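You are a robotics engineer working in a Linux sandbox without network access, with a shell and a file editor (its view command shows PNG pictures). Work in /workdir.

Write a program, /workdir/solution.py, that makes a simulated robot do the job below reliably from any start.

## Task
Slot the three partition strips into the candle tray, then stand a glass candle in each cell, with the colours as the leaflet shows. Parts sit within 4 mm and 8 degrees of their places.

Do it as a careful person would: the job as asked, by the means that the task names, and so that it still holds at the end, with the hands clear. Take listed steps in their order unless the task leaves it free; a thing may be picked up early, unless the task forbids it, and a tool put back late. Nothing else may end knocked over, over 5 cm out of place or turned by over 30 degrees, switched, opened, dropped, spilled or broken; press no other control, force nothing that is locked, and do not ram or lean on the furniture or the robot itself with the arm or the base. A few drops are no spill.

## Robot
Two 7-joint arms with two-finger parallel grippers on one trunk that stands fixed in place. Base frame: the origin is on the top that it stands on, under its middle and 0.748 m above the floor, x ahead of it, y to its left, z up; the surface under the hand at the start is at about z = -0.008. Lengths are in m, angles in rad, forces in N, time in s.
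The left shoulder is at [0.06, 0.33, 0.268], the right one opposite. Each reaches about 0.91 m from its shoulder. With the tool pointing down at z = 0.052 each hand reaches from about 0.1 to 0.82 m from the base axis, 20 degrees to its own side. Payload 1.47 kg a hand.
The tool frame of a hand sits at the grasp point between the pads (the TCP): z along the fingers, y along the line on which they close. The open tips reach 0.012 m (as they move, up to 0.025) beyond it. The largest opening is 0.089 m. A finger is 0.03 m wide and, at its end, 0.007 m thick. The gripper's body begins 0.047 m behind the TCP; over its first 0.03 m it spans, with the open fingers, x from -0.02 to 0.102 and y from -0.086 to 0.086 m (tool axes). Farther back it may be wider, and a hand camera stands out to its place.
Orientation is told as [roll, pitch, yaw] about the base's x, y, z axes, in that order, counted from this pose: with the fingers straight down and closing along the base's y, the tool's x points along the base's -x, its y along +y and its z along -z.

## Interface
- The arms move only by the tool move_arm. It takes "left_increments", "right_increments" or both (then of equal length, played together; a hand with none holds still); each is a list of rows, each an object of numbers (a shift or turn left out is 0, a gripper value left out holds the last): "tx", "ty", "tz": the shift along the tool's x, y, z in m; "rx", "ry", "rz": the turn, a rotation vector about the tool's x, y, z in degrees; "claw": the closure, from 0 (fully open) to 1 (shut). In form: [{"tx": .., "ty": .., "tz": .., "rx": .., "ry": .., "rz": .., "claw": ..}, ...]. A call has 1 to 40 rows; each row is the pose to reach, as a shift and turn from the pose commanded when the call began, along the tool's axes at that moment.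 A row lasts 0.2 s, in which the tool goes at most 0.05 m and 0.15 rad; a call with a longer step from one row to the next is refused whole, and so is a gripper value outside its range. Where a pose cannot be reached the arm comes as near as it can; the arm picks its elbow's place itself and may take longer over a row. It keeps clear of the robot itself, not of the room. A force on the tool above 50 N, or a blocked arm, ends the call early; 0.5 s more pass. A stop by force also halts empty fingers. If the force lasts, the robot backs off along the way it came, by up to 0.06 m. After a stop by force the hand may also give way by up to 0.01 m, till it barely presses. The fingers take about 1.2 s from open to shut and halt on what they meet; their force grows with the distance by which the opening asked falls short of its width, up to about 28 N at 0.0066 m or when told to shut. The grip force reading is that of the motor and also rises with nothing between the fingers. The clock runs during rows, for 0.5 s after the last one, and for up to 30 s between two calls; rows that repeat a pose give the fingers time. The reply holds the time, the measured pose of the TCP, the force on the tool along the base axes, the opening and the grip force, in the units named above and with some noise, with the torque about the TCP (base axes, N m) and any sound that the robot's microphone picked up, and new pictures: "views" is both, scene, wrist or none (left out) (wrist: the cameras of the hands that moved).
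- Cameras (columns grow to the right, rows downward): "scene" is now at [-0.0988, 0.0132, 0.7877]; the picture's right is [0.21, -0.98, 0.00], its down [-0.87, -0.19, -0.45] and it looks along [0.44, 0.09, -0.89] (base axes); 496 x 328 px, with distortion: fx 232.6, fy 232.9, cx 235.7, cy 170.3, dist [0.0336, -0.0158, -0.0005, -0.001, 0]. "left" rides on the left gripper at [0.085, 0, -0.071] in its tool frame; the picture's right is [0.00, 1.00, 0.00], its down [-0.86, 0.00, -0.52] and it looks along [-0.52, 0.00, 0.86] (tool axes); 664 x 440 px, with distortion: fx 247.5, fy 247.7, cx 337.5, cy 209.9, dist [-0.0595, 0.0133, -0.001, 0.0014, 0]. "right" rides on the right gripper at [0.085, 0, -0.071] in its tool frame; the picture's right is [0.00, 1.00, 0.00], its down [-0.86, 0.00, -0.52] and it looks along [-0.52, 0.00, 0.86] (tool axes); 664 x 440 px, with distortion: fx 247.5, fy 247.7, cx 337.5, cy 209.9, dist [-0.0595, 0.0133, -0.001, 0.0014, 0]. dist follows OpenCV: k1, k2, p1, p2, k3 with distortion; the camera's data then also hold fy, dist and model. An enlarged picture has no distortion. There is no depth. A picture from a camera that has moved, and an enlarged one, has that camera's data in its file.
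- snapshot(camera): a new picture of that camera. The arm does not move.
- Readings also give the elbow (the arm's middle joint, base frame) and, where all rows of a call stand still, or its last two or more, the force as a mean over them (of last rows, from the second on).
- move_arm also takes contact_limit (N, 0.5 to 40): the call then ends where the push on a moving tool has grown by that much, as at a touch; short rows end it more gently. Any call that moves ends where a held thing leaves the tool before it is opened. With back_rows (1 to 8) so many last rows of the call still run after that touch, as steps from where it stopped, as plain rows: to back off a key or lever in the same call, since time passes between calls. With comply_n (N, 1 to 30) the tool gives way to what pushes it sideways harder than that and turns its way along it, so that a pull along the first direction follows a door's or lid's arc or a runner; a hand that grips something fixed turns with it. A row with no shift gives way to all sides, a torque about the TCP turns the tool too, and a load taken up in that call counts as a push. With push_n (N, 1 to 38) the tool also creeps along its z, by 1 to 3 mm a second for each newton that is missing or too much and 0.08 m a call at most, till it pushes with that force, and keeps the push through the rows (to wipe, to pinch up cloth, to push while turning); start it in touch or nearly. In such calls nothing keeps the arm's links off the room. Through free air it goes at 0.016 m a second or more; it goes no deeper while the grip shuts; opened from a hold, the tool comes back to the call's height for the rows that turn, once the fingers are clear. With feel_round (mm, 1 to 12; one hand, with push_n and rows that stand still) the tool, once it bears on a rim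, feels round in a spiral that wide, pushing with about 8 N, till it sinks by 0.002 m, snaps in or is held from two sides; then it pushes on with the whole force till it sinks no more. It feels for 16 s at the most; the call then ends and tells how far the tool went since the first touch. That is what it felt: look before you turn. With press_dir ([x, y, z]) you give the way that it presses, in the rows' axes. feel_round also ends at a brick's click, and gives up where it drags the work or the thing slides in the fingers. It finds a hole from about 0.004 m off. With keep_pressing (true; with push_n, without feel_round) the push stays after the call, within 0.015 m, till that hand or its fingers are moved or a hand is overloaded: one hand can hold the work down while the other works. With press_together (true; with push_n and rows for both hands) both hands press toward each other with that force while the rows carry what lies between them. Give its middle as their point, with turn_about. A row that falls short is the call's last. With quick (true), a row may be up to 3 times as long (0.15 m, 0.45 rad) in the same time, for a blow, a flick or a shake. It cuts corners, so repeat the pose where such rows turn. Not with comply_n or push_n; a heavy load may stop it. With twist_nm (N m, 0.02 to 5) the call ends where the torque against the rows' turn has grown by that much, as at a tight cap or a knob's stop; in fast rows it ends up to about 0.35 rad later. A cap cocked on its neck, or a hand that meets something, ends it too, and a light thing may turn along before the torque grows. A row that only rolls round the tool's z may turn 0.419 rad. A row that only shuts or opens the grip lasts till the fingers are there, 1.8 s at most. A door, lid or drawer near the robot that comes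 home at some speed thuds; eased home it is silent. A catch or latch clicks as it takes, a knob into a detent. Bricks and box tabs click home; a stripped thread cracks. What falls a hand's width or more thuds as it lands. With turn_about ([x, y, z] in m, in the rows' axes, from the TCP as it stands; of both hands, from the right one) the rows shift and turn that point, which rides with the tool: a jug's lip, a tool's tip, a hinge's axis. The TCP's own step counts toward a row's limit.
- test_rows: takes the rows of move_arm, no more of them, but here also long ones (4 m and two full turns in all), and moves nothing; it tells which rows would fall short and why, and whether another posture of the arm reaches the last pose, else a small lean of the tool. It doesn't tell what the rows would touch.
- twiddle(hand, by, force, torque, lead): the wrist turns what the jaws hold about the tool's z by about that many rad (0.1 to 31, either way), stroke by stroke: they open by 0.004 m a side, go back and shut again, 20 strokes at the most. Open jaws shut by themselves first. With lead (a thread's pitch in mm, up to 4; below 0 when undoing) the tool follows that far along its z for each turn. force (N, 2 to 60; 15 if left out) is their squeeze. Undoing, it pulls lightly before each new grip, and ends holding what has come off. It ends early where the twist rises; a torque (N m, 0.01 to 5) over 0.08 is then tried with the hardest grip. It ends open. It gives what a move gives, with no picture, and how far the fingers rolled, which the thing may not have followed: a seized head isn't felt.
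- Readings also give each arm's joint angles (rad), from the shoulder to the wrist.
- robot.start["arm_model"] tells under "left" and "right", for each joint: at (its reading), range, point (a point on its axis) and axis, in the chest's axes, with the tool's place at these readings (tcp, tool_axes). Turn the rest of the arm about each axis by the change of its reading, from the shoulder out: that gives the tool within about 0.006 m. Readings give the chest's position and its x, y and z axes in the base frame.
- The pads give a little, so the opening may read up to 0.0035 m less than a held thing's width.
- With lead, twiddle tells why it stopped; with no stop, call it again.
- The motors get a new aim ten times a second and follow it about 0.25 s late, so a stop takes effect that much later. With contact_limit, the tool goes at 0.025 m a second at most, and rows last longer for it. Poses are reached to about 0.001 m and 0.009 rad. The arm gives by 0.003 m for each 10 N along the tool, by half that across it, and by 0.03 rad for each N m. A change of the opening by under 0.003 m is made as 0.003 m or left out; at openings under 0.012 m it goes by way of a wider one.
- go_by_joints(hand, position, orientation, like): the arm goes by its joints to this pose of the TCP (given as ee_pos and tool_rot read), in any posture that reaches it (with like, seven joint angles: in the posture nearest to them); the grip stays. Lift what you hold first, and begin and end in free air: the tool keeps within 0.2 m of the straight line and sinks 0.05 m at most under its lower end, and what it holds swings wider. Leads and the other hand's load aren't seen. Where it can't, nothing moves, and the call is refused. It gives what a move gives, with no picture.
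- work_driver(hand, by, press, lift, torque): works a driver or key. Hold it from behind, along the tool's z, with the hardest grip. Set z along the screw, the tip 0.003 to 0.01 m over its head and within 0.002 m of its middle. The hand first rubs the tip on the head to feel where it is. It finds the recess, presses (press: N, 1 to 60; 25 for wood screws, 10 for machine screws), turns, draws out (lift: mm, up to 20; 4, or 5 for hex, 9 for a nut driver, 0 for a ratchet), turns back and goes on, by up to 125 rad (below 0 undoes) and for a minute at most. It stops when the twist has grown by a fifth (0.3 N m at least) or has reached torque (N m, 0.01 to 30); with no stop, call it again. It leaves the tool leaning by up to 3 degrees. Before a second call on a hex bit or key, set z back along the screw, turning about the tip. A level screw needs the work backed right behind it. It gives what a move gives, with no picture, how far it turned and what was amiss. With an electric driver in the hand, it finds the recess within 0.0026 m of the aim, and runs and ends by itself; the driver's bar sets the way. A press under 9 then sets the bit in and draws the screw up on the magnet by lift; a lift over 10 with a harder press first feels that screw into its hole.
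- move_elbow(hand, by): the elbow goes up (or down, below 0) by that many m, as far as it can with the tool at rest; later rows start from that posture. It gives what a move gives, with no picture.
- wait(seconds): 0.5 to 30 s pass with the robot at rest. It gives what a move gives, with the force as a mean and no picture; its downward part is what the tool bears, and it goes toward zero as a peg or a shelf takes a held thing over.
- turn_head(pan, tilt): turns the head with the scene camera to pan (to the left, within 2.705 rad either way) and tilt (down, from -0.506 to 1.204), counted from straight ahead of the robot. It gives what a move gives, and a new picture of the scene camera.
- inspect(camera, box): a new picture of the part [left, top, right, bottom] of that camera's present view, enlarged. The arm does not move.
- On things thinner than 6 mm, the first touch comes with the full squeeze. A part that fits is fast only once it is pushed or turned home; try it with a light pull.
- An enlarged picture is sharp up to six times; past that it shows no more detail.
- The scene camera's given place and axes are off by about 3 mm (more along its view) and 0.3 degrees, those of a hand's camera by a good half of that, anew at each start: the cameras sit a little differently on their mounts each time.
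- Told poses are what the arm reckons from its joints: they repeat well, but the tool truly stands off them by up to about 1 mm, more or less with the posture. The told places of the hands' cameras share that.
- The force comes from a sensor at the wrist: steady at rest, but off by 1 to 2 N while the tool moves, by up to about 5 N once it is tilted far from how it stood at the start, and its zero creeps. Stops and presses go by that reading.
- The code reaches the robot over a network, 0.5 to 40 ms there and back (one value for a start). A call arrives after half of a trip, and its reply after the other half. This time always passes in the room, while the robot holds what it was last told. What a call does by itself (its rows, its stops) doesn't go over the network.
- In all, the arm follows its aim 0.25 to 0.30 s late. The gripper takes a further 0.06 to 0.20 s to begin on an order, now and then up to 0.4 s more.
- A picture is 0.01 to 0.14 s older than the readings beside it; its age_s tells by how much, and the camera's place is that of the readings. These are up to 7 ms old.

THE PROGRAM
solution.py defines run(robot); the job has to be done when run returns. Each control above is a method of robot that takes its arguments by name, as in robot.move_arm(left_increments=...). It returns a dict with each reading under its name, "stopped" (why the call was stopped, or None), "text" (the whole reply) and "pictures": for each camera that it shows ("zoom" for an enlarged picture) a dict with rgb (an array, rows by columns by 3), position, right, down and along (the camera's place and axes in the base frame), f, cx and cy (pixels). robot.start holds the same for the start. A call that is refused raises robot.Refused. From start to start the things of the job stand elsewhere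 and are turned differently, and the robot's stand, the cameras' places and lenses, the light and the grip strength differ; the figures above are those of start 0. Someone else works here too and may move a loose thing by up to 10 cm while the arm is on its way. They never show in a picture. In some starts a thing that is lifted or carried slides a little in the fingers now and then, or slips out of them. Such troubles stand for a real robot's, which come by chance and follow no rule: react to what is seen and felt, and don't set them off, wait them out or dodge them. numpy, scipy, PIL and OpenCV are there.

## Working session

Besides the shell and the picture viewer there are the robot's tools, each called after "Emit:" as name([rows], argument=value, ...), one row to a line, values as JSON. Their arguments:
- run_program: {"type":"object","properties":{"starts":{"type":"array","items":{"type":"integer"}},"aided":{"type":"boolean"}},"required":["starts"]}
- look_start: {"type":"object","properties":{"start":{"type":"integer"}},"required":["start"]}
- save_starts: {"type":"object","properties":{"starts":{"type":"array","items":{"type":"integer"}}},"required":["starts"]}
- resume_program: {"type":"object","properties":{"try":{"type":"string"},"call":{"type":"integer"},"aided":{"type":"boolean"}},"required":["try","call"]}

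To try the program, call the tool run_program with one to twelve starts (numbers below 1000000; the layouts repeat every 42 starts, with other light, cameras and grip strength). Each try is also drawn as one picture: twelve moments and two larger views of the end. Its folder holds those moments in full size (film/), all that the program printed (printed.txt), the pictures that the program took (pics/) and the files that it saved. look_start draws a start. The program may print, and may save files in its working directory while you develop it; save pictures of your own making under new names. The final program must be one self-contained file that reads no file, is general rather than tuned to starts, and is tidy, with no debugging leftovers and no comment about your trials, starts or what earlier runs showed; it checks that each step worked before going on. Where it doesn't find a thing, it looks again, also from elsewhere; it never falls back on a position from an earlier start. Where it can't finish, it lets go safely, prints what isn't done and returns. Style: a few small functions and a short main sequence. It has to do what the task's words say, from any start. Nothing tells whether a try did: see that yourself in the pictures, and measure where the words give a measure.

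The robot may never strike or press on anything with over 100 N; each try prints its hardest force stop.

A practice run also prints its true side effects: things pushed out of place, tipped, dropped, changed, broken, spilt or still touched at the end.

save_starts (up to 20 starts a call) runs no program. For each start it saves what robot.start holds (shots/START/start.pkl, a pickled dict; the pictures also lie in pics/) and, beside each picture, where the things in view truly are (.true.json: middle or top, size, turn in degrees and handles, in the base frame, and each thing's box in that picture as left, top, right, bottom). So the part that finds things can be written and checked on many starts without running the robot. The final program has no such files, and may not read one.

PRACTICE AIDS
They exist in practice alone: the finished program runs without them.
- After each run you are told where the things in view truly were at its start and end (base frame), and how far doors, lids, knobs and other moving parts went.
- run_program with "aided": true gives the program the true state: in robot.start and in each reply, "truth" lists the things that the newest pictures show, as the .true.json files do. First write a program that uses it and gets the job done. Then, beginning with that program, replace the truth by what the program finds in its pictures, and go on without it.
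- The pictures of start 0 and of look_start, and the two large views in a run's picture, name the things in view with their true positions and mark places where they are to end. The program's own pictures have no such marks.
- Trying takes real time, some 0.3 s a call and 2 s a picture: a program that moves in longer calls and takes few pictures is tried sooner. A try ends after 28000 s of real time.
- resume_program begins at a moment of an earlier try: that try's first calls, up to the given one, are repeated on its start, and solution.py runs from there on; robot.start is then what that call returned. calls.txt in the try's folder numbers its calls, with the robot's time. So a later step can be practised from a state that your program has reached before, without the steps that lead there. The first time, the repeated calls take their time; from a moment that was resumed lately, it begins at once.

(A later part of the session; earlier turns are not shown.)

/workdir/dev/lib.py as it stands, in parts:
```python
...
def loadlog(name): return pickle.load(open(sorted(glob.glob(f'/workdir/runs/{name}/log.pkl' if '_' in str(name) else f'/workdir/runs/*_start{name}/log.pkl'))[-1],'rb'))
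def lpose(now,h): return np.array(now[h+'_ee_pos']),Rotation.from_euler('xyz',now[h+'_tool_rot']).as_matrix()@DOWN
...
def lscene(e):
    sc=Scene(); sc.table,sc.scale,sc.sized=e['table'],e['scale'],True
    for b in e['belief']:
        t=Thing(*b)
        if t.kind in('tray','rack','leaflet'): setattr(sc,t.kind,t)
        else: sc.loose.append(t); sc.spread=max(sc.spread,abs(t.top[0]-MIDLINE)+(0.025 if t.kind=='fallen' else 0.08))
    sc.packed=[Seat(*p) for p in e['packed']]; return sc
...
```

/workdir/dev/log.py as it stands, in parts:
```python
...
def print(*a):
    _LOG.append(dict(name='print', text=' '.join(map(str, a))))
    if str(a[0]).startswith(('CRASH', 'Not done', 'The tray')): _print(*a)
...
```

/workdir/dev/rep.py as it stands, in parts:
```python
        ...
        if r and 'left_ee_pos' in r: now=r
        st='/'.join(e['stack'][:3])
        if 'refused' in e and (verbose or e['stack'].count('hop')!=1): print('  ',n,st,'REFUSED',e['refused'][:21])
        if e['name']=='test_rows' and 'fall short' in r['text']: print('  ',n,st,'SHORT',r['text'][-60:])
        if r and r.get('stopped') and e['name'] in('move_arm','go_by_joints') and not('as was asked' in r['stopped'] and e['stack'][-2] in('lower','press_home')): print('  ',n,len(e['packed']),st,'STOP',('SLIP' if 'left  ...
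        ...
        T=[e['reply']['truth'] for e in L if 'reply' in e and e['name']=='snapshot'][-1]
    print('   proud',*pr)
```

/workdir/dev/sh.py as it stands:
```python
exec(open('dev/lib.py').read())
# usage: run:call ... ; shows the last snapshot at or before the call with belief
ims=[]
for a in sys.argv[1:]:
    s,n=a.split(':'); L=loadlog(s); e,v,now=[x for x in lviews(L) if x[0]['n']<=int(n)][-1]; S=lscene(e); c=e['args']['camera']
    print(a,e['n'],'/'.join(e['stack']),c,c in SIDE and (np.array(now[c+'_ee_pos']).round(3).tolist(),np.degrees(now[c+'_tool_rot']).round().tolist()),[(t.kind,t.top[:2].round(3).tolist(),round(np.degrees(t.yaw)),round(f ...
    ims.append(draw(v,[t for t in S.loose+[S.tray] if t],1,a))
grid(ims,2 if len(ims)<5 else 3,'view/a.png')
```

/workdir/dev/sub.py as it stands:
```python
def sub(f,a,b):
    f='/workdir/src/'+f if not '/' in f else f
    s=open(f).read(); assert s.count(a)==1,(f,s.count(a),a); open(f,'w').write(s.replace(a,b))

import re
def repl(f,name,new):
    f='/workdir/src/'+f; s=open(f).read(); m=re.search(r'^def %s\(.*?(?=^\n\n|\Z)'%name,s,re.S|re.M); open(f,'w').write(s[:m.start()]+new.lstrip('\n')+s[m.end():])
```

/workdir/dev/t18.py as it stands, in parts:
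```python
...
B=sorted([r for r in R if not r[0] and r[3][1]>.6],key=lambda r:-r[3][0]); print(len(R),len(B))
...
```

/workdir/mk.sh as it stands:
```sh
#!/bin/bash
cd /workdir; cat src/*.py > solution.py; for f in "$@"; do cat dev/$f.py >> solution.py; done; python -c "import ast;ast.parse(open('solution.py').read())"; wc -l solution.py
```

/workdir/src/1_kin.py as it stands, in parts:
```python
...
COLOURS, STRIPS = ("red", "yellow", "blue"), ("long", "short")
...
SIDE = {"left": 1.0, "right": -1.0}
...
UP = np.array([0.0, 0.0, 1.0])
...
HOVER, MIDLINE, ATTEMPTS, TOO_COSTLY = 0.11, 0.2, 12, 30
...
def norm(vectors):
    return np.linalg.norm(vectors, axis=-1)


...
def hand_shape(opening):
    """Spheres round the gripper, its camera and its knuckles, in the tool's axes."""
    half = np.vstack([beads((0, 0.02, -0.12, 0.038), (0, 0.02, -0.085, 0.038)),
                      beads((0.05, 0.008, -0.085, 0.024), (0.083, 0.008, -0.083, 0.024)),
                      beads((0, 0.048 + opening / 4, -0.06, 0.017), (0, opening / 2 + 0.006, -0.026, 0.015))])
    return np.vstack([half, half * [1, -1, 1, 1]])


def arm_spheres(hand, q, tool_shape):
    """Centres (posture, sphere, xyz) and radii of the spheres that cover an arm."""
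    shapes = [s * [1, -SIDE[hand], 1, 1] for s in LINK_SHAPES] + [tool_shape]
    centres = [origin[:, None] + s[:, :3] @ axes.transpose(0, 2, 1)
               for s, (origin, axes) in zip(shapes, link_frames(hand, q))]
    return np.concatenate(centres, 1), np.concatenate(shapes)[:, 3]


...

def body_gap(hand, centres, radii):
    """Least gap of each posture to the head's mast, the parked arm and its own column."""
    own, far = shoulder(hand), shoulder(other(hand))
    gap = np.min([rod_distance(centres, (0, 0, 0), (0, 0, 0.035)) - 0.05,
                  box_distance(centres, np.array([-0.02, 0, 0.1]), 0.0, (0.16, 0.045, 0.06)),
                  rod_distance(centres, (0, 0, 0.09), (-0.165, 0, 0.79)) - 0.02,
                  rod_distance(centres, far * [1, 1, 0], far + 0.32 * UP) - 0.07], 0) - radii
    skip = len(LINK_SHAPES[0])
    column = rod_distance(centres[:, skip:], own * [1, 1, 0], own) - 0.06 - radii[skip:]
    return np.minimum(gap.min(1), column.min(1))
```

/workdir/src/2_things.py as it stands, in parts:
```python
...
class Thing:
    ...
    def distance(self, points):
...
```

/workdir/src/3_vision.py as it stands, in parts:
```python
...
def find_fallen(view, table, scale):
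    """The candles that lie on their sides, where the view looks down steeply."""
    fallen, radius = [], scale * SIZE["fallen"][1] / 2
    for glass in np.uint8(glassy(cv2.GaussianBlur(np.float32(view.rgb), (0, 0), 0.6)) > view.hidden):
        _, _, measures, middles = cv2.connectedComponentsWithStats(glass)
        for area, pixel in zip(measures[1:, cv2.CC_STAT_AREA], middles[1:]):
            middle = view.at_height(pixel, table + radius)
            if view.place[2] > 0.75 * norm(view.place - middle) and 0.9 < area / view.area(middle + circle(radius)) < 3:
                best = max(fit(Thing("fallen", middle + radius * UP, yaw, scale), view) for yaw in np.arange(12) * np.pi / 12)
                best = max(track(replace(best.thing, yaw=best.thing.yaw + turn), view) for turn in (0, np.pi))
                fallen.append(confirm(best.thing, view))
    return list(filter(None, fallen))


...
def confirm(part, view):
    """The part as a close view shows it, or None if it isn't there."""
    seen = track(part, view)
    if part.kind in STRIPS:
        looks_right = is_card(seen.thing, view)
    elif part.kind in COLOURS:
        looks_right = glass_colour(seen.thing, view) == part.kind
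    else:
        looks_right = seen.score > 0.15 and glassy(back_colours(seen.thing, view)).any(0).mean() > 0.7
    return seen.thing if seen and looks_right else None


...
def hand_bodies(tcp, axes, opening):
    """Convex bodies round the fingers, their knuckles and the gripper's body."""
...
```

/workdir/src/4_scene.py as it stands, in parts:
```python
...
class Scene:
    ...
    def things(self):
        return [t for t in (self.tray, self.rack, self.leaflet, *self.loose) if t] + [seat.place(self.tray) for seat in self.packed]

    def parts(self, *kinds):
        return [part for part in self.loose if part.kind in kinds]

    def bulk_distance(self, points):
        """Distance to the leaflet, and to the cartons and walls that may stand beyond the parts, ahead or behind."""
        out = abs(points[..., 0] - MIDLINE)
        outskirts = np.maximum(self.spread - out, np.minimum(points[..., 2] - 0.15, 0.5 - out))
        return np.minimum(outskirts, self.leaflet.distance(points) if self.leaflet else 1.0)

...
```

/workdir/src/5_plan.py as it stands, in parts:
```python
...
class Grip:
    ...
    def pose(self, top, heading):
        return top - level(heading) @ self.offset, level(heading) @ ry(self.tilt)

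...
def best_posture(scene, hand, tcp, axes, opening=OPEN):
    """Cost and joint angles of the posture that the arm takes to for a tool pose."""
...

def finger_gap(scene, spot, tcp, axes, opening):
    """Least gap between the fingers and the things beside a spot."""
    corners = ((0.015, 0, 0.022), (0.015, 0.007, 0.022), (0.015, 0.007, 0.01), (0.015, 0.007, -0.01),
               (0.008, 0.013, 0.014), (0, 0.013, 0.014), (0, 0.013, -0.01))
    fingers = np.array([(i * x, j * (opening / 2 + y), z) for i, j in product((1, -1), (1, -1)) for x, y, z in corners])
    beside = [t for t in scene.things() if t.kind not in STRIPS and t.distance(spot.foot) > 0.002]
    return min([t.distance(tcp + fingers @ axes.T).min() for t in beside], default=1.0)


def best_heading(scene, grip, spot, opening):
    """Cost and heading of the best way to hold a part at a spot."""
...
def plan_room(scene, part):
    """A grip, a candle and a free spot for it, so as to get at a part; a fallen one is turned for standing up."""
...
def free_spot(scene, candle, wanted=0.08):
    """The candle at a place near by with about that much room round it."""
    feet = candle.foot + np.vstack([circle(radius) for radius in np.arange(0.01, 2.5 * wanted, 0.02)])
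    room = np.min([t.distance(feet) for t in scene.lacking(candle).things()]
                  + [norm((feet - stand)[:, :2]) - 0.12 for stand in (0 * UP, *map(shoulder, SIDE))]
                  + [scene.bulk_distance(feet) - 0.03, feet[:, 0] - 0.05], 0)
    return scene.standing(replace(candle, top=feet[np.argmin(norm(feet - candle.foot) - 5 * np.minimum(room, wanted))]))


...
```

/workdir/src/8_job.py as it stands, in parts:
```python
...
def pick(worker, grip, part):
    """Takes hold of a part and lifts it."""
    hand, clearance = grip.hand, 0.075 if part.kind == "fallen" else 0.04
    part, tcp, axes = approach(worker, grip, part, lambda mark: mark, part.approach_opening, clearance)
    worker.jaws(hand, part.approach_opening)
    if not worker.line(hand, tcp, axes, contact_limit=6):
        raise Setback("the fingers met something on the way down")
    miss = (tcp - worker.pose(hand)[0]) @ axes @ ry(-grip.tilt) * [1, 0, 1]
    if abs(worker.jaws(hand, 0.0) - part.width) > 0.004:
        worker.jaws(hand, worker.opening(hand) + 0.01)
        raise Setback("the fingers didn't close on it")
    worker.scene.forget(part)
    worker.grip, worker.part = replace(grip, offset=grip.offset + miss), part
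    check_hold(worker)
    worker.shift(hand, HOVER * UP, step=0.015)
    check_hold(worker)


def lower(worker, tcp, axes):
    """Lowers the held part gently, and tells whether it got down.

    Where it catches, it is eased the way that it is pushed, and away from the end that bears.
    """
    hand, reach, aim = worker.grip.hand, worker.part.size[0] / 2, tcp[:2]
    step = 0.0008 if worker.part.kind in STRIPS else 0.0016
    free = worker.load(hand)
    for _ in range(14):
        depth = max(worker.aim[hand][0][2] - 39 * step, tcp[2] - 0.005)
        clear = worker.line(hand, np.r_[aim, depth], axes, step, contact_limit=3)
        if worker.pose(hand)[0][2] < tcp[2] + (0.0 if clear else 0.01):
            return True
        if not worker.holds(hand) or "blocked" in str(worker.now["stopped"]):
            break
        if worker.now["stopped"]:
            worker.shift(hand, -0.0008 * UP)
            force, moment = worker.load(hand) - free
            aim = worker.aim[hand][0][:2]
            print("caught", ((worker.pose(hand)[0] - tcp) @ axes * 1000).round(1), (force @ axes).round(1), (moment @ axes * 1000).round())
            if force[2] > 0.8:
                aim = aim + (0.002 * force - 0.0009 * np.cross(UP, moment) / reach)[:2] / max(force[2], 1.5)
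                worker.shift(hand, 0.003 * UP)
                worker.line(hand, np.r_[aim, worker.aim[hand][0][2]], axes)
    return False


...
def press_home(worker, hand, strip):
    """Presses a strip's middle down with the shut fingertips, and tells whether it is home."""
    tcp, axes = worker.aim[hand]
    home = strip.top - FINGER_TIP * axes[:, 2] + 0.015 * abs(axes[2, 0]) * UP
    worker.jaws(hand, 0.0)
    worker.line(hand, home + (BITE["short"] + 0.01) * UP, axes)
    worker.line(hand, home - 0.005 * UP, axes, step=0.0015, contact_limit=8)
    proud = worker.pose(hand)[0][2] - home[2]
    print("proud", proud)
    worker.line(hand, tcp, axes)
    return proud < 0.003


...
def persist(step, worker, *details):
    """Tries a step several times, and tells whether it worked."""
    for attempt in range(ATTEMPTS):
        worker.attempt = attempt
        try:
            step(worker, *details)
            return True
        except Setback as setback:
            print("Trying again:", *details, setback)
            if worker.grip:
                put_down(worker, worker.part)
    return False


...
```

Emit:
run_program(starts=[8,17,28,43,44,56,57,60], aided=true)

```text
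start 8: the program ran to its end; ended at 746 s after 480 calls; force stops 0; side effects: none; picture: runs/022_start8/film.png
truly, at the start (base frame, m): candle tray middle [0.229, -0.227, 0.017], turned 175.0 degrees; long partition strip middle [0.279, 0.021, 0.027], turned -83.0 degrees; short partition strip middle [0.198, 0.012, 0.027], turned -83.0 degrees; short partition strip middle [0.239, 0.017, 0.027], turned -83.0 degrees; glass candle middle [0.443, -0.569, 0.032], turned 66.0 degrees; glass candle middle [0.393, -0.315, 0.032], turned -113.0 degrees; glass candle middle [0.285, -0.566, 0.032], turned 172.0 degrees; glass candle middle [0.132, -0.452, 0.032], turned -55.0 degrees; glass candle middle [0.343, -0.075, 0.032], turned -67.0 degrees; glass candle middle [0.264, -0.383, 0.032], turned -51.0 degrees; leaflet middle [0.582, -0.248, 0.123], turned -88.0 degrees
truly, at the end (base frame, m): candle tray middle [0.23, -0.228, 0.017], turned 175.0 degrees; long partition strip middle [0.23, -0.228, 0.025], turned -5.0 degrees; short partition strip middle [0.258, -0.23, 0.025], turned -95.0 degrees; short partition strip middle [0.202, -0.226, 0.025], turned -95.0 degrees; glass candle middle [0.176, -0.196, 0.036], turned 68.0 degrees; glass candle middle [0.228, -0.257, 0.036], turned -103.0 degrees; glass candle middle [0.288, -0.205, 0.036], turned 71.0 degrees; glass candle middle [0.172, -0.251, 0.036], turned 46.0 degrees; glass candle middle [0.232, -0.2, 0.036], turned -58.0 degrees; glass candle middle [0.284, -0.262, 0.036], turned -10.0 degrees; partition strip carton middle [0.76, -0.663, 0.071], turned -79.0 degrees; leaflet middle [0.582, -0.248, 0.123], turned -88.0 degrees
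The tray is packed.
colours yrbybr table -0.0014 scale 1.0140 real 723 cpu 37

start 17: the program ran to its end; ended at 722 s after 456 calls; force stops 0; side effects: none; picture: runs/022_start17/film.png
truly, at the start (base frame, m): candle tray middle [0.307, 0.031, 0.016], turned 166.0 degrees; long partition strip middle [0.271, 0.305, 0.026], turned -87.0 degrees; short partition strip middle [0.185, 0.3, 0.026], turned -87.0 degrees; short partition strip middle [0.228, 0.303, 0.026], turned -87.0 degrees; glass candle middle [-0.001, -0.134, 0.032], turned 63.0 degrees; glass candle middle [0.081, 0.114, 0.032], turned 124.0 degrees; glass candle middle [0.188, -0.229, 0.032], turned -110.0 degrees; glass candle middle [0.337, -0.193, 0.032], turned 157.0 degrees; glass candle middle [0.091, -0.131, 0.032], turned 2.0 degrees; glass candle middle [0.167, -0.137, 0.032], turned 112.0 degrees; leaflet middle [0.556, 0.105, 0.134], turned -82.0 degrees; partition strip carton middle [0.706, -0.408, 0.062], turned -83.0 degrees
truly, at the end (base frame, m): candle tray middle [0.303, 0.034, 0.015], turned 166.0 degrees; long partition strip middle [0.303, 0.034, 0.024], turned 166.0 degrees; short partition strip middle [0.274, 0.042, 0.024], turned -104.0 degrees; short partition strip middle [0.332, 0.027, 0.024], turned -104.0 degrees; glass candle middle [0.354, -0.01, 0.036], turned 124.0 degrees; glass candle middle [0.31, 0.064, 0.036], turned 117.0 degrees; glass candle middle [0.237, 0.02, 0.036], turned -64.0 degrees; glass candle middle [0.368, 0.05, 0.036], turned 170.0 degrees; glass candle middle [0.296, 0.005, 0.036], turned -42.0 degrees; glass candle middle [0.252, 0.078, 0.036], turned 94.0 degrees; partition strip carton middle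 [0.706, -0.408, 0.062], turned -83.0 degrees
The tray is packed.
colours yrbybr table -0.0046 scale 1.0725 real 706 cpu 37

start 28: the program ran to its end; ended at 734 s after 472 calls; force stops 0; side effects: none; picture: runs/022_start28/film.png
truly, at the start (base frame, m): candle tray middle [0.201, -0.01, 0.01], turned -125.0 degrees; long partition strip middle [0.316, 0.22, 0.02], turned -96.0 degrees; short partition strip middle [0.237, 0.229, 0.02], turned -96.0 degrees; short partition strip middle [0.277, 0.224, 0.02], turned -96.0 degrees; glass candle middle [0.034, -0.135, 0.025], turned 90.0 degrees; glass candle middle [0.227, -0.214, 0.025], turned 63.0 degrees; glass candle middle [0.246, -0.391, 0.025], turned 161.0 degrees; glass candle middle [0.313, -0.193, 0.025], turned 130.0 degrees; glass candle middle [0.104, -0.173, 0.025], turned 15.0 degrees; glass candle middle [0.361, 0.018, 0.025], turned -167.0 degrees; leaflet middle [0.557, -0.05, 0.123], turned -83.0 degrees; partition strip carton middle [0.633, -0.555, 0.061], turned -92.0 degrees
truly, at the end (base frame, m): candle tray middle [0.202, -0.008, 0.01], turned -125.0 degrees; long partition strip middle [0.203, -0.007, 0.018], turned -125.0 degrees; short partition strip middle [0.186, -0.03, 0.018], turned -35.0 degrees; short partition strip middle [0.218, 0.015, 0.018], turned -35.0 degrees; glass candle middle [0.148, -0.038, 0.029], turned 99.0 degrees; glass candle middle [0.225, -0.024, 0.029], turned 58.0 degrees; glass candle middle [0.212, 0.052, 0.029], turned -84.0 degrees; glass candle middle [0.194, -0.069, 0.029], turned 46.0 degrees; glass candle middle [0.18, 0.008, 0.029], turned -25.0 degrees; glass candle middle [0.256, 0.021, 0.029],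 turned -109.0 degrees; partition strip carton middle [0.633, -0.555, 0.061], turned -92.0 degrees
The tray is packed.
colours yrbybr table -0.0089 scale 0.9891 real 691 cpu 33

start 43: the program ran to its end; ended at 824 s after 512 calls; force stops 0; side effects: none; picture: runs/022_start43/film.png
truly, at the start (base frame, m): candle tray middle [0.213, 0.169, 0.014], turned -17.0 degrees; long partition strip middle [0.295, 0.394, 0.024], turned -92.0 degrees; short partition strip middle [0.255, 0.395, 0.024], turned -92.0 degrees; glass candle middle [0.142, -0.07, 0.029], turned -2.0 degrees; glass candle middle [0.229, -0.03, 0.029], turned -163.0 degrees; glass candle middle [0.335, -0.155, 0.029], turned 36.0 degrees; glass candle middle [0.097, -0.223, 0.029], turned -22.0 degrees; glass candle middle [0.315, 0.02, 0.029], turned 167.0 degrees; glass candle middle [0.375, 0.128, 0.029], turned -102.0 degrees; leaflet middle [0.59, 0.167, 0.126], turned -108.0 degrees; partition strip carton middle [0.673, -0.353, 0.067], turned -88.0 degrees
truly, at the end (base frame, m): candle tray middle [0.213, 0.169, 0.014], turned -17.0 degrees; long partition strip middle [0.212, 0.17, 0.022], turned 164.0 degrees; short partition strip middle [0.186, 0.177, 0.022], turned -107.0 degrees; short partition strip middle [0.239, 0.161, 0.022], turned -107.0 degrees; glass candle middle [0.258, 0.126, 0.033], turned 71.0 degrees; glass candle middle [0.221, 0.195, 0.033], turned -62.0 degrees; glass candle middle [0.274, 0.18, 0.033], turned 55.0 degrees; glass candle middle [0.151, 0.158, 0.033], turned -114.0 degrees; glass candle middle [0.206, 0.143, 0.033], turned 177.0 degrees; glass candle middle [0.168, 0.212, 0.033], turned 5.0 degrees; partition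 strip carton middle [0.673, -0.353, 0.067], turned -88.0 degrees
The tray is packed.
colours yrbybr table -0.0062 scale 1.0009 real 778 cpu 41

start 44: the program ran to its end; ended at 849 s after 531 calls; force stops 0; side effects: none; picture: runs/022_start44/film.png
truly, at the start (base frame, m): candle tray middle [0.275, 0.057, 0.017], turned -84.0 degrees; long partition strip middle [0.288, 0.297, 0.027], turned -91.0 degrees; short partition strip middle [0.208, 0.299, 0.027], turned -91.0 degrees; short partition strip middle [0.248, 0.298, 0.027], turned -91.0 degrees; glass candle middle [0.397, 0.024, 0.032], turned 123.0 degrees; glass candle middle [0.151, -0.223, 0.032], turned -155.0 degrees; glass candle middle [0.299, -0.177, 0.032], turned -146.0 degrees; glass candle middle [0.127, -0.012, 0.032], turned 144.0 degrees; glass candle middle [0.15, -0.098, 0.032], turned 71.0 degrees; glass candle middle [0.371, 0.263, 0.032], turned -75.0 degrees; leaflet middle [0.563, 0.052, 0.132], turned -95.0 degrees
truly, at the end (base frame, m): candle tray middle [0.276, 0.055, 0.017], turned -84.0 degrees; long partition strip middle [0.276, 0.055, 0.025], turned -84.0 degrees; short partition strip middle [0.273, 0.083, 0.025], turned -174.0 degrees; short partition strip middle [0.279, 0.028, 0.025], turned -174.0 degrees; glass candle middle [0.255, -0.003, 0.036], turned 54.0 degrees; glass candle middle [0.304, 0.058, 0.036], turned -163.0 degrees; glass candle middle [0.242, 0.107, 0.036], turned -95.0 degrees; glass candle middle [0.159, -0.155, 0.022], turned -18.0 degrees; glass candle middle [0.249, 0.052, 0.036], turned 132.0 degrees; glass candle middle [0.389, 0.328, 0.032], turned 25.0 degrees; partition strip carton middle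 [0.669, -0.447, 0.065], turned -87.0 degrees
Not done: blue candle at (-1, -0.5), red candle at (1, -0.5)
colours yrbybr table -0.0022 scale 0.9953 real 786 cpu 54

start 56: the program ran to its end; ended at 905 s after 557 calls; force stops 0; side effects: none; picture: runs/022_start56/film.png
truly, at the start (base frame, m): candle tray middle [0.262, 0.011, 0.019], turned -91.0 degrees; long partition strip middle [0.28, 0.24, 0.029], turned -84.0 degrees; short partition strip middle [0.196, 0.231, 0.029], turned -84.0 degrees; short partition strip middle [0.238, 0.236, 0.029], turned -84.0 degrees; glass candle middle [0.239, -0.154, 0.035], turned 105.0 degrees; glass candle middle [0.396, 0.029, 0.035], turned 142.0 degrees; glass candle middle [0.415, -0.054, 0.035], turned 7.0 degrees; glass candle middle [0.131, -0.101, 0.035], turned -11.0 degrees; glass candle middle [0.153, 0.212, 0.035], turned 180.0 degrees; glass candle middle [0.233, -0.265, 0.035], turned 1.0 degrees; leaflet middle [0.604, -0.022, 0.133], turned -98.0 degrees
truly, at the end (base frame, m): candle tray middle [0.262, 0.011, 0.019], turned -91.0 degrees; long partition strip middle [0.262, 0.012, 0.027], turned -91.0 degrees; short partition strip middle [0.263, 0.04, 0.027], turned 179.0 degrees; short partition strip middle [0.262, -0.018, 0.027], turned 179.0 degrees; glass candle middle [0.292, 0.07, 0.039], turned -140.0 degrees; glass candle middle [0.292, 0.011, 0.039], turned -64.0 degrees; glass candle middle [0.291, -0.047, 0.039], turned -57.0 degrees; glass candle middle [0.235, 0.07, 0.039], turned -27.0 degrees; glass candle middle [0.233, 0.013, 0.039], turned -121.0 degrees; glass candle middle [0.233, -0.047, 0.039], turned -60.0 degrees; partition strip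 carton middle [0.748, -0.453, 0.066], turned -80.0 degrees
The tray is packed.
colours yrbybr table -0.0018 scale 1.0499 real 851 cpu 50

start 57: the program ran to its end; ended at 863 s after 583 calls; force stops 0; side effects: none; picture: runs/022_start57/film.png
truly, at the start (base frame, m): candle tray middle [0.205, 0.137, 0.009], turned 65.0 degrees; long partition strip middle [0.259, 0.422, 0.018], turned -85.0 degrees; short partition strip middle [0.182, 0.414, 0.018], turned -85.0 degrees; short partition strip middle [0.22, 0.418, 0.018], turned -85.0 degrees; glass candle middle [0.154, -0.074, 0.023], turned 115.0 degrees; glass candle middle [0.372, 0.327, 0.023], turned 94.0 degrees; glass candle middle [0.236, -0.073, 0.023], turned -58.0 degrees; glass candle middle [0.371, 0.188, 0.023], turned 98.0 degrees; glass candle middle [0.087, -0.2, 0.023], turned 148.0 degrees; glass candle middle [0.34, -0.19, 0.023], turned -41.0 degrees; leaflet middle [0.562, 0.14, 0.132], turned -82.0 degrees
truly, at the end (base frame, m): candle tray middle [0.204, 0.138, 0.009], turned 65.0 degrees; long partition strip middle [0.203, 0.139, 0.016], turned 65.0 degrees; short partition strip middle [0.215, 0.163, 0.016], turned 155.0 degrees; short partition strip middle [0.193, 0.114, 0.016], turned 155.0 degrees; glass candle middle [0.157, 0.101, 0.027], turned 105.0 degrees; glass candle middle [0.18, 0.15, 0.027], turned 128.0 degrees; glass candle middle [0.237, -0.004, 0.013], turned -8.0 degrees; glass candle middle [0.202, 0.198, 0.027], turned 103.0 degrees; glass candle middle [0.227, 0.13, 0.027], turned 18.0 degrees; glass candle middle [0.277, -0.199, 0.023], turned 123.0 degrees
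Not done: blue candle at (-1, -0.5), red candle at (1, -0.5)
colours yrbybr table -0.0098 scale 0.9636 real 793 cpu 43

start 60: the program ran to its end; ended at 834 s after 542 calls; force stops 0; side effects: none; picture: runs/022_start60/film.png
truly, at the start (base frame, m): candle tray middle [0.357, -0.137, 0.018], turned 93.0 degrees; long partition strip middle [0.308, 0.081, 0.028], turned -83.0 degrees; short partition strip middle [0.224, 0.071, 0.028], turned -83.0 degrees; short partition strip middle [0.266, 0.076, 0.028], turned -83.0 degrees; glass candle middle [0.322, -0.342, 0.034], turned 105.0 degrees; glass candle middle [0.156, -0.156, 0.034], turned 100.0 degrees; glass candle middle [0.424, -0.366, 0.034], turned 81.0 degrees; glass candle middle [0.071, -0.477, 0.034], turned -86.0 degrees; glass candle middle [0.401, -0.282, 0.034], turned -68.0 degrees; glass candle middle [0.246, -0.499, 0.034], turned -38.0 degrees; leaflet middle [0.594, -0.128, 0.125], turned -97.0 degrees; partition strip carton middle [0.79, -0.601, 0.064], turned -79.0 degrees
truly, at the end (base frame, m): candle tray middle [0.358, -0.134, 0.018], turned 93.0 degrees; long partition strip middle [0.358, -0.134, 0.026], turned 93.0 degrees; short partition strip middle [0.359, -0.163, 0.026], turned -177.0 degrees; short partition strip middle [0.357, -0.105, 0.026], turned 3.0 degrees; glass candle middle [0.384, -0.073, 0.038], turned -98.0 degrees; glass candle middle [0.329, -0.135, 0.038], turned 147.0 degrees; glass candle middle [0.39, -0.192, 0.038], turned -51.0 degrees; glass candle middle [0.325, -0.076, 0.038], turned -159.0 degrees; glass candle middle [0.388, -0.133, 0.038], turned 55.0 degrees; glass candle middle [0.331, -0.194, 0.038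], turned 69.0 degrees; partition strip carton middle [0.79, -0.601, 0.064], turned -79.0 degrees
The tray is packed.
colours yrbybr table -0.0015 scale 1.0559 real 803 cpu 40
```

```bash
cd /workdir && python dev/rep.py 022_start44 022_start57 022_start8 022_start17 022_start28 022_start43 022_start56 022_start60 | grep -v DEV | cut -c1-170
```

```text
== 022_start44 calls 531 dscale -0.24% dtable 0.0
   315 >> blue candle at (-1, -0.5) a candle had to be moved first
   337 find_parts/stand_up/make_room SHORT ol turned by [0.175, 0.087, -0.175] rad about the base axes)
   337 >> blue candle at (-1, -0.5) the left hand doesn't get to the fallen candle
   379 find_parts/stand_up/make_room SHORT ol turned by [0.122, 0.471, -0.175] rad about the base axes)
   379 >> blue candle at (-1, -0.5) the left hand doesn't get to the fallen candle
   395 find_parts/stand_up/make_room SHORT ol turned by [0.052, 0.227, -0.122] rad about the base axes)
   395 >> blue candle at (-1, -0.5) the right hand doesn't get to the fallen candle
   400 >> blue candle at (-1, -0.5) the fallen candle isn't seen where it was
   417 find_parts/stand_up/make_room SHORT ool turned by [0.14, 0.471, -0.175] rad about the base axes)
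   417 >> blue candle at (-1, -0.5) the right hand doesn't get to the fallen candle
   433 find_parts/stand_up/make_room SHORT ol turned by [0.367, 0.175, -0.332] rad about the base axes)
   433 >> blue candle at (-1, -0.5) the left hand doesn't get to the fallen candle
   446 >> blue candle at (-1, -0.5) the fallen candle isn't seen where it was
   463 find_parts/stand_up/make_room SHORT ol turned by [0.367, 0.175, -0.332] rad about the base axes)
   463 >> blue candle at (-1, -0.5) the right hand doesn't get to the fallen candle
   472 find_parts/stand_up/make_room SHORT ol turned by [0.017, 0.419, -0.314] rad about the base axes)
   472 >> blue candle at (-1, -0.5) the right hand doesn't get to the fallen candle
   490 find_parts/stand_up/make_room SHORT tool turned by [0.0, 0.419, -0.314] rad about the base axes)
   490 >> blue candle at (-1, -0.5) the left hand doesn't get to the fallen candle
   527 >> blue candle at (-1, -0.5) a candle had to be moved first
   531 >> Not done: blue candle at (-1, -0.5), red candle at (1, -0.5)
   proud -0.4 -0.3 c128 -0.7
== 022_start57 calls 583 dscale -0.06% dtable -0.0
   330 7 find_parts/stand_up/pick STOP stopped in row 4 (left hand): the force on the tool changed by as much as was asked; the commanded p [0.2379, 0.0037, 0.041]
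   330 >> blue candle at (-1, -0.5) the fingers met something on the way down
   387 7 find_parts/stand_up/pick STOP stopped in row 4 (left hand): the force on the tool changed by as much as was asked; the commanded p [0.2393, 0.0031, 0.039]
   387 >> blue candle at (-1, -0.5) the fingers met something on the way down
   401 7 find_parts/stand_up/pick STOP stopped in row 4 (left hand): the force on the tool changed by as much as was asked; the commanded p [0.2387, 0.0032, 0.0369]
   401 >> blue candle at (-1, -0.5) the fingers met something on the way down
   418 7 find_parts/stand_up/pick STOP stopped in row 4 (left hand): the force on the tool changed by as much as was asked; the commanded p [0.2391, 0.0031, 0.0365]
   418 >> blue candle at (-1, -0.5) the fingers met something on the way down
   433 7 find_parts/stand_up/pick STOP stopped in row 4 (left hand): the force on the tool changed by as much as was asked; the commanded p [0.2392, 0.0031, 0.0367]
   433 >> blue candle at (-1, -0.5) the fingers met something on the way down
   447 7 find_parts/stand_up/pick STOP stopped in row 4 (left hand): the force on the tool changed by as much as was asked; the commanded p [0.2386, 0.0039, 0.0364]
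   447 >> blue candle at (-1, -0.5) the fingers met something on the way down
   464 7 find_parts/stand_up/pick STOP stopped in row 4 (left hand): the force on the tool changed by as much as was asked; the commanded p [0.2395, 0.0037, 0.0369]
   464 >> blue candle at (-1, -0.5) the fingers met something on the way down
   497 7 find_parts/stand_up/pick STOP stopped in row 4 (left hand): the force on the tool changed by as much as was asked; the commanded p [0.2396, 0.0037, 0.0341]
   497 >> blue candle at (-1, -0.5) the fingers met something on the way down
   512 7 find_parts/stand_up/pick STOP stopped in row 4 (left hand): the force on the tool changed by as much as was asked; the commanded p [0.2393, 0.0033, 0.0345]
   512 >> blue candle at (-1, -0.5) the fingers met something on the way down
   529 7 find_parts/stand_up/pick STOP stopped in row 4 (left hand): the force on the tool changed by as much as was asked; the commanded p [0.2399, 0.0035, 0.0348]
   529 >> blue candle at (-1, -0.5) the fingers met something on the way down
   561 7 find_parts/stand_up/pick STOP stopped in row 4 (left hand): the force on the tool changed by as much as was asked; the commanded p [0.2401, 0.0036, 0.0355]
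   561 >> blue candle at (-1, -0.5) the fingers met something on the way down
   576 7 find_parts/stand_up/pick STOP stopped in row 4 (left hand): the force on the tool changed by as much as was asked; the commanded p [0.2394, 0.0021, 0.0324]
   576 >> blue candle at (-1, -0.5) the fingers met something on the way down
   583 >> Not done: blue candle at (-1, -0.5), red candle at (1, -0.5)
   proud 0.4 0.0 0.6
== 022_start8 calls 480 dscale -0.46% dtable 1.1
   296 >> yellow candle at (0, -0.5) the fallen candle isn't seen where it was
   306 >> yellow candle at (0, -0.5) the fallen candle isn't seen where it was
   358 >> yellow candle at (0, -0.5) no such part is seen
   proud -0.2 -0.5 -0.3
== 022_start17 calls 456 dscale -0.06% dtable 0.3
   385 >> red candle at (1, -0.5) a candle had to be moved first
   389 >> red candle at (1, -0.5) the fallen candle isn't seen where it was
   400 >> red candle at (1, -0.5) the right hand doesn't get to the fallen candle
   proud c57 0.1 c92 c96 0.1 c124 -0.1
== 022_start28 calls 472 dscale -0.02% dtable 0.1
   proud -0.3 -0.2 -0.3
== 022_start43 calls 512 dscale -0.10% dtable -1.0
   303 >> yellow candle at (0, -0.5) a candle had to be moved first
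   326 >> yellow candle at (0, -0.5) a candle had to be moved first
   proud c63 0.9 c105 0.7 c133 0.6
== 022_start56 calls 557 dscale -0.21% dtable -0.7
   91 >> short strip at (0.5, 0) the left hand doesn't get to the short strip
   112 >> short strip at (0.5, 0) a candle had to be moved first
   127 held short tilt 0.0 [-1.5  0.9 -0.1] 0
   292 >> yellow candle at (0, -0.5) the fallen candle isn't seen where it was
   323 >> yellow candle at (0, -0.5) a candle had to be moved first
   354 >> yellow candle at (0, -0.5) a candle had to be moved first
   388 >> yellow candle at (0, -0.5) a candle had to be moved first
   458 >> yellow candle at (0, -0.5) the yellow candle isn't seen where it was
   proud 0.5 0.5 0.5
== 022_start60 calls 542 dscale -0.44% dtable 1.1
   293 find_parts/stand_up/pick REFUSED it found no way there
   295 find_parts/stand_up/pick REFUSED it found no way there
   295 >> yellow candle at (0, -0.5) the right hand doesn't get to the fallen candle
   320 >> yellow candle at (0, -0.5) a candle had to be moved first
   329 >> yellow candle at (0, -0.5) the fallen candle isn't seen where it was
   389 find_parts/stand_up/pick REFUSED it found no way there
   391 find_parts/stand_up/pick REFUSED it found no way there
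   391 >> blue candle at (-1, -0.5) the right hand doesn't get to the fallen candle
   445 find_parts/stand_up/pick REFUSED it found no way there
   447 find_parts/stand_up/pick REFUSED it found no way there
   447 >> red candle at (1, -0.5) the right hand doesn't get to the fallen candle
   455 find_parts/stand_up/pick SHORT d 0.0 rad; another posture of the arm reaches the last pose)
   455 >> red candle at (1, -0.5) the right hand doesn't get to the fallen candle
   477 >> red candle at (1, -0.5) a candle had to be moved first
   proud -0.5 c102 c106 -0.6 -1.3
```

```bash
cd /workdir && python - <<'EOF'
exec(open('dev/lib.py').read())
L=loadlog('022_start44')
for e in L:
    if e['name']=='test_rows' and 'fall short' in e['reply']['text']:
        p=[x for x in L if x.get('n')==e['n']-1][0]['reply']; h='left' if 'left' in str(e['args']) else 'right'
        tcp,axes=lpose(p,h); S=lscene(e); c,q=best_posture(S,h,tcp-HOVER*UP,axes); 
        print(e['n'],h,tcp.round(3),np.degrees(p[h+'_tool_rot']).round(),p[h+'_gripper_width'],'body gap %.3f'%body_gap(h,*arm_spheres(h,q[None],hand_shape(.058)))[0],e['reply']['text'][:150])
print([(b[0],b[1][:2].round(3).tolist(),round(np.degrees(b[2]))) for b in [x for x in L if x.get('n')==337][0]['belief']])
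L=loadlog('022_start57')
for e in L:
    if e.get('n') in(329,330,387): r=e['reply']; print(e['n'],r['left_ee_pos'],np.degrees(r['left_tool_rot']).round(),r['left_contact_force'],r['left_moment'],r['left_gripper_width'])
e=[e for e in L if e.get('n')==330][0]; S=lscene(e); r=e['reply']; cen,rad=arm_spheres('left',np.array(r['left_joint angles'])[None],hand_shape(.056))
tcp,axes=lpose(r,'left')
for t in S.things(): d=t.distance(cen[0])-rad; print(t.kind,t.top.round(3).tolist(),d.min().round(4),((cen[0][d.argmin()]-tcp)@axes).round(3).tolist())
EOF
python dev/sh.py 022_start44:322 022_start44:400 022_start57:327 022_start57:330 | cut -c1-200
```

```text
337 left [ 0.09 -0.04  0.14] [-0. 40. 28.] 0.0888 body gap 0.012 left hand would fall short: row 5, 6, 7 (row 5: the arm would meet the robot's body; short by 0.003 m and 0.0 rad; no clear posture reaches the last p
379 left [ 0.09 -0.04  0.14] [-0. 29. 26.] 0.0883 body gap 0.007 left hand would fall short: row 5, 6, 7 (row 5: the arm would meet the robot's body; short by 0.005 m and 0.0 rad; no clear posture reaches the last p
395 right [ 0.09 -0.04  0.14] [ 0. 40. 26.] 0.0888 body gap 0.013 right hand would fall short: row 6, 7 (row 6: the arm would meet the robot's body; short by 0.021 m and 0.0 rad; no clear posture reaches the last pos
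417 right [ 0.09 -0.04  0.14] [ 0. 29. 26.] 0.0888 body gap 0.007 right hand would fall short: row 5, 6, 7 (row 5: the arm would meet the robot's body; short by 0.005 m and 0.0 rad; no clear posture reaches the last 
433 left [ 0.08 -0.05  0.14] [ 0. 40. 26.] 0.0888 body gap 0.001 left hand would fall short: row 5, 6, 7 (row 5: the arm would meet the robot's body; short by 0.015 m and 0.0 rad; no clear posture reaches the last p
463 right [ 0.07 -0.05  0.14] [ 0. 40. 26.] 0.0888 body gap -0.000 right hand would fall short: row 5, 6, 7 (row 5: the arm would meet the robot's body; short by 0.015 m and 0.0 rad; no clear posture reaches the last 
472 right [ 0.08 -0.05  0.14] [-0. 57. 26.] 0.0888 body gap 0.006 right hand would fall short: row 5, 6, 7 (row 5: the arm would meet the robot's body; short by 0.021 m and 0.0 rad; no clear posture reaches the last 
490 left [ 0.08 -0.05  0.14] [ 0. 57. 28.] 0.0883 body gap 0.007 left hand would fall short: row 5, 6, 7 (row 5: the arm would meet the robot's body; short by 0.02 m and 0.0 rad; no clear posture reaches the last po
[('tray', [0.276, 0.056], 96), ('rack', [0.248, 0.298], 89), ('leaflet', [0.563, 0.053], -96), ('fallen', [0.39, 0.318], 215), ('fallen', [0.069, -0.052], 569)]
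329 [0.2394, 0.004, 0.0971] [ 0. 46. 82.] [0.0, 0.7, 0.1] [-0.03, -0.01, 0.0] 0.056
330 [0.2379, 0.0037, 0.041] [ 0. 46. 83.] [0.3, 0.6, 0.2] [-0.01, 0.02, -0.02] 0.056
387 [0.2393, 0.0031, 0.039] [-0. 45. 82.] [0.0, 0.3, 0.4] [0.04, -0.02, -0.02] 0.0567
tray [0.205, 0.136, 0.027] 0.0191 [-0.0, 0.034, -0.026]
rack [0.221, 0.419, 0.009] 0.1246 [-0.09, -0.014, -0.247]
leaflet [0.56, 0.14, 0.274] 0.1679 [-0.0, -0.062, -0.06]
fallen [0.268, -0.201, 0.037] 0.1766 [-0.0, -0.034, -0.026]
fallen [0.238, -0.004, 0.037] 0.0094 [-0.0, -0.034, -0.026]
long [0.205, 0.136, 0.039] 0.0276 [-0.0, 0.053, -0.049]
short [0.194, 0.112, 0.039] 0.0291 [-0.0, 0.02, -0.085]
short [0.217, 0.161, 0.039] 0.0583 [-0.0, -0.02, -0.085]
yellow [0.181, 0.148, 0.06] 0.0423 [-0.0, 0.02, -0.085]
red [0.158, 0.099, 0.06] 0.019 [-0.0, 0.062, -0.06]
blue [0.204, 0.196, 0.06] 0.0669 [-0.069, 0.031, -0.247]
yellow [0.23, 0.125, 0.06] 0.0156 [-0.0, 0.02, -0.085]
022_start44:322 315 find_parts/stand_up/make_room/put_down/glance/look left ([0.376, 0.31, 0.16], [0.0, 0.0, -144.0]) [('fallen', [0.068, -0.051], 206, -0.5), ('fallen', [0.388, 0.319], 216, 0.37)]
022_start44:400 400 find_parts/stand_up/look right ([0.119, 0.072, 0.186], [0.0, 0.0, -154.0]) [('fallen', [0.068, -0.053], 1286, 0.09)]
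022_start57:327 326 find_parts/stand_up/pick/pick/approach/look left ([0.238, 0.004, 0.132], [-0.0, 46.0, 82.0]) [('fallen', [0.267, -0.201], 193, 0.18), ('fallen', [0.237, -0.005], 82, 0.28)]
022_start57:330 328 find_parts/stand_up/pick/pick/approach/look left ([0.24, 0.004, 0.097], [0.0, 46.0, 82.0]) [('fallen', [0.268, -0.201], 193, 0.1), ('fallen', [0.238, -0.004], 82, 0.27)]
```

View /workdir/view/a.png

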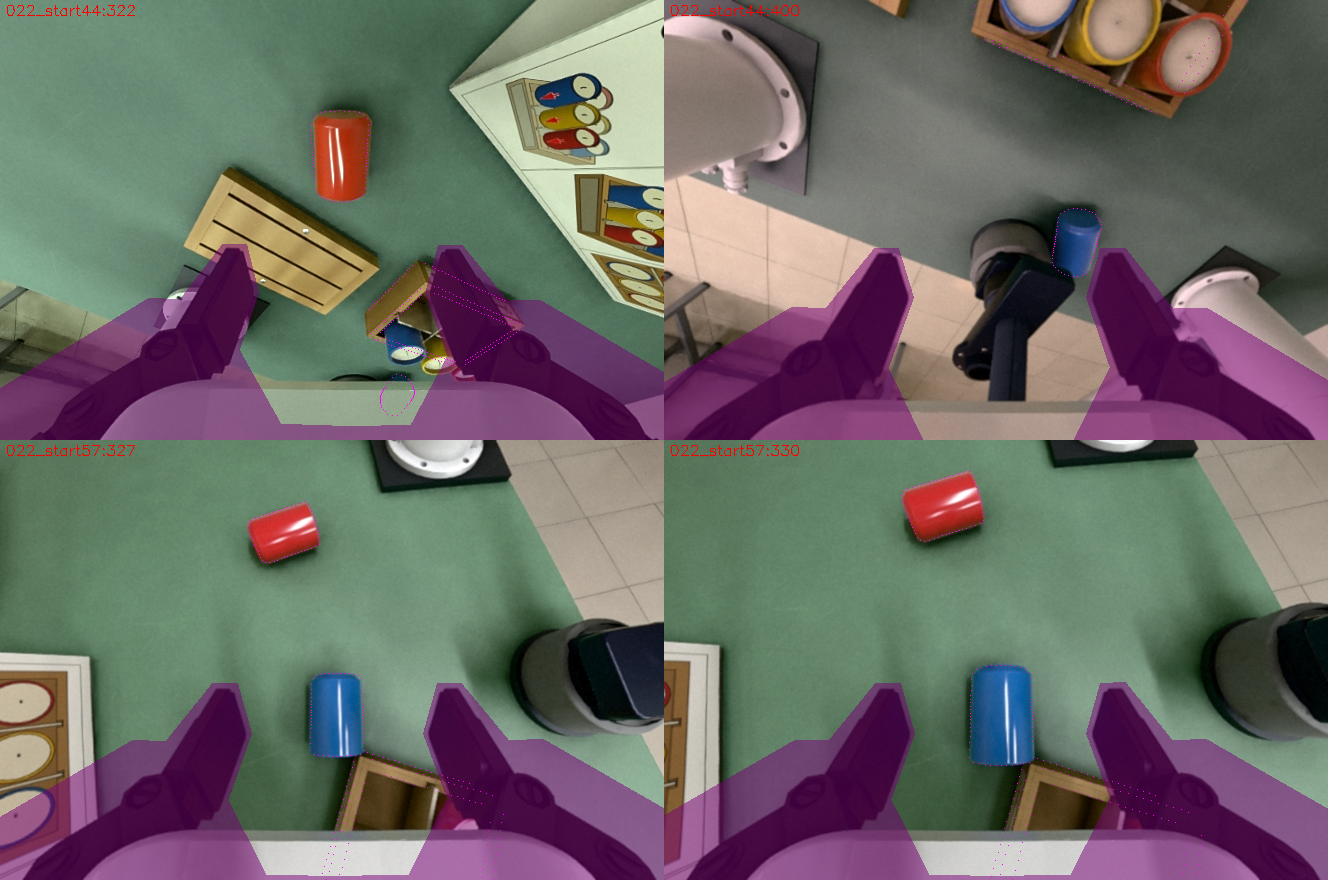

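```bash
cd /workdir && python - <<'EOF'
exec(open('dev/sub.py').read())
repl('5_plan.py','finger_gap','''
def finger_gap(scene, spot, tcp, axes, opening):
    """Least gap of the fingers to the things beside a spot and to the robot's feet."""
    corners = ((0.015, 0, 0.022), (0.015, 0.007, 0.022), (0.015, 0.007, 0.01), (0.015, 0.007, -0.01),
               (0.008, 0.013, 0.014), (0, 0.013, 0.014), (0, 0.013, -0.01))
    fingers = np.array([tcp + axes @ (i * x, j * (opening / 2 + y), z)
                        for i, j, (x, y, z) in product((1, -1), (1, -1), corners)])
    beside = [t for t in scene.things() if t.kind not in STRIPS and t.distance(spot.foot) > 0.002]
    return np.min([stand_distance(fingers)] + [t.distance(fingers) for t in beside])
''')
sub('5_plan.py','''
                  + [norm((feet - stand)[:, :2]) - 0.12 for stand in (0 * UP, *map(shoulder, SIDE))]
                  + [scene.bulk_distance(feet) - 0.03, feet[:, 0] - 0.05], 0)''','''
                  + [stand_distance(feet) - 0.06, scene.bulk_distance(feet) - 0.03, feet[:, 0] - 0.05], 0)''')
sub('1_kin.py','''def body_gap(''','''def stand_distance(points):
    """Level distance to the feet of the mast and of the arms' columns."""
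    return np.min([norm((points - stand)[:, :2]) for stand in (0 * UP, *map(shoulder, SIDE))], 0) - 0.06


def body_gap(''')
sub('3_vision.py','''                fallen.append(confirm(best.thing, view))
''','''                fallen.append(best.score > 0.15 and confirm(best.thing, view))
''')
sub('3_vision.py','looks_right = seen.score > 0.15 and glassy','looks_right = glassy')
sub('8_job.py','''contact_limit=6):
''','''contact_limit=6):
        worker.scene.refused += [(either, tcp, axes) for either in SIDE]
''')
EOF
cat dev/t18.py; python - <<'EOF'
exec(open('dev/lib.py').read())
L=loadlog('022_start57')
e=[e for e in L if e.get('n')==330][0]; S=lscene(e); tcp,axes=lpose(e['reply'],'left')
for z in (0.041,0.035,0.03,0.022):
    tcp[2]=z; B=hand_bodies(tcp,axes,.056); P=np.vstack([np.linspace(a,b,8) for bb in B[:4] for a in bb for b in bb]+[tcp+np.array([(-.02,y,zz) for y in np.linspace(-.06,.06,13) for zz in (-.054,-.065,-.077)])@axes.T])
    print(z,[(t.kind,round(float(t.distance(P).min()),4),((P[t.distance(P).argmin()]-tcp)@axes).round(3).tolist()) for t in S.things() if t.distance(P).min()<.015 and t.kind!='fallen'])
L=loadlog('022_start44'); S=lscene([e for e in L if e.get('n')==337][0]); c=S.parts('fallen')[-1]; print(c,plan_room(S,c))
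EOF
```

```text
exec(open('dev/lib.py').read())
from multiprocessing import Pool
cv2.setNumThreads(1)
def confirm(part,view):
    s=track(part,view); c=s.thing; back = [(x, y, -0.001) for x, y in product(np.linspace(-0.026, 0.026, 9), (-0.009, -0.003, 0.003, 0.009))]
    eye=(view.place-c.top)@rz(c.yaw); INFO.append((s.score,glassy(view.colours(c.at(back))).any(0).mean(),(abs(eye[0])-.034)/norm(eye),norm(eye))); return c
def one(name):
    global INFO
    L=loadlog(name); out=[]
    for e,v,now in lviews(L):
        if e['n']>520 or e['table']==-.005: continue
        INFO=[]; F=find_fallen(v,e['table'],e['scale']); T=[t for t in e['reply']['truth'] if t['name']=='glass candle' and t['tilt']>45]
        for f,i in zip(F,INFO):
            t=min(T,key=lambda t:norm(f.top[:2]-t['centre'][:2]),default=None)
            ok=bool(t) and norm(f.top[:2]-t['centre'][:2])<.02
            p=v.project(f.top-UP*.024); im=cv2.getRectSubPix(draw(v,[f],2),(260,260),tuple(2*p))
            out.append((ok,name,e['n'],np.array(i),f,t,im,headed_to_wax(f,v)))
    return out
names=[d.split('/')[1] for a in sys.argv[1:] for d in sorted(glob.glob(f'runs/{a}*/log.pkl'))]
R=[o for r in Pool(2).map(one,names,1) for o in r]; pickle.dump(R,open('dev/r18.pkl','wb'))
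for r in [r for r in R if r[0]][:12]: print(r[1:3],r[3].round(2).tolist(),(r[4].top[:2]-r[5]['centre'][:2])*1000,round(np.degrees(wrap(r[4].yaw))),round(np.degrees(wrap(r[7].yaw))),r[5]['yaw'])
B=sorted([r for r in R if not r[0] and r[3][1]>.6],key=lambda r:-r[3][0]); print(len(R),len(B))
for r in B[:8]: print('BAD',r[1:3],r[3].round(2).tolist(),r[4].top)
grid([r[6] for r in B[:6]],6,'view/a.png')
0.041 [('tray', 0.01, [-0.02, 0.027, -0.012]), ('red', 0.0104, [-0.02, 0.084, -0.06])]
0.035 [('tray', 0.0062, [-0.02, 0.027, -0.012]), ('long', 0.0124, [-0.02, 0.069, -0.039]), ('red', 0.0062, [-0.02, 0.084, -0.06])]
0.03 [('tray', 0.0028, [-0.02, 0.023, -0.02]), ('long', 0.0091, [-0.02, 0.069, -0.039]), ('red', 0.0056, [-0.02, 0.084, -0.06])]
0.022 [('tray', -0.0009, [-0.02, 0.023, -0.02]), ('long', 0.0021, [-0.02, 0.074, -0.046]), ('red', 0.0056, [-0.02, 0.084, -0.06])]
Thing(kind='fallen', top=array([ 0.07, -0.05,  0.05]), yaw=9.922686720441277, scale=0.9952928778089718, taken_by_ends=False) (Grip(hand='left', tilt=0.0, offset=array([ 0.  ,  0.  , -0.01]), only_turns=(90,)), Thing(kind='fallen', top=array([ 0.07, -0.05,  0.05]), yaw=9.922686720441277, scale=0.9952928778089718, taken_by_ends=True), Thing(kind='fallen', top=array([ 0.15, -0.12,  0.05]), yaw=np.float64(1.2566370614359172), scale=np.float64(0.9952928778089718), taken_by_ends=True))
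```

```bash
cd /workdir && python - <<'EOF'
exec(open('dev/sub.py').read())
sub('8_job.py','''            print("caught", ((worker.pose(hand)[0] - tcp) @ axes * 1000).round(1), (force @ axes).round(1), (moment @ axes * 1000).round())
''','')
sub('8_job.py','''    print("proud", proud)
''','')
sub('8_job.py','except Setback as setback:','except (Setback, worker.robot.Refused) as setback:')
s=open('dev/rep.py').read()
s=s.replace("        st='/'.join(e['stack'][:3])\n","        st='/'.join(e['stack'][:3])\n        if e['stack'][-3:]==['lower','shift','line'] and e['args'][list(e['args'])[0]][0]['tz']>0: pr.append('c%d'%n)\n").replace("print('   proud',*pr)","pr and print('   caught',*pr)")
open('dev/rep.py','w').write(s)
EOF
./mk.sh log
```

```text
1353 solution.py
```

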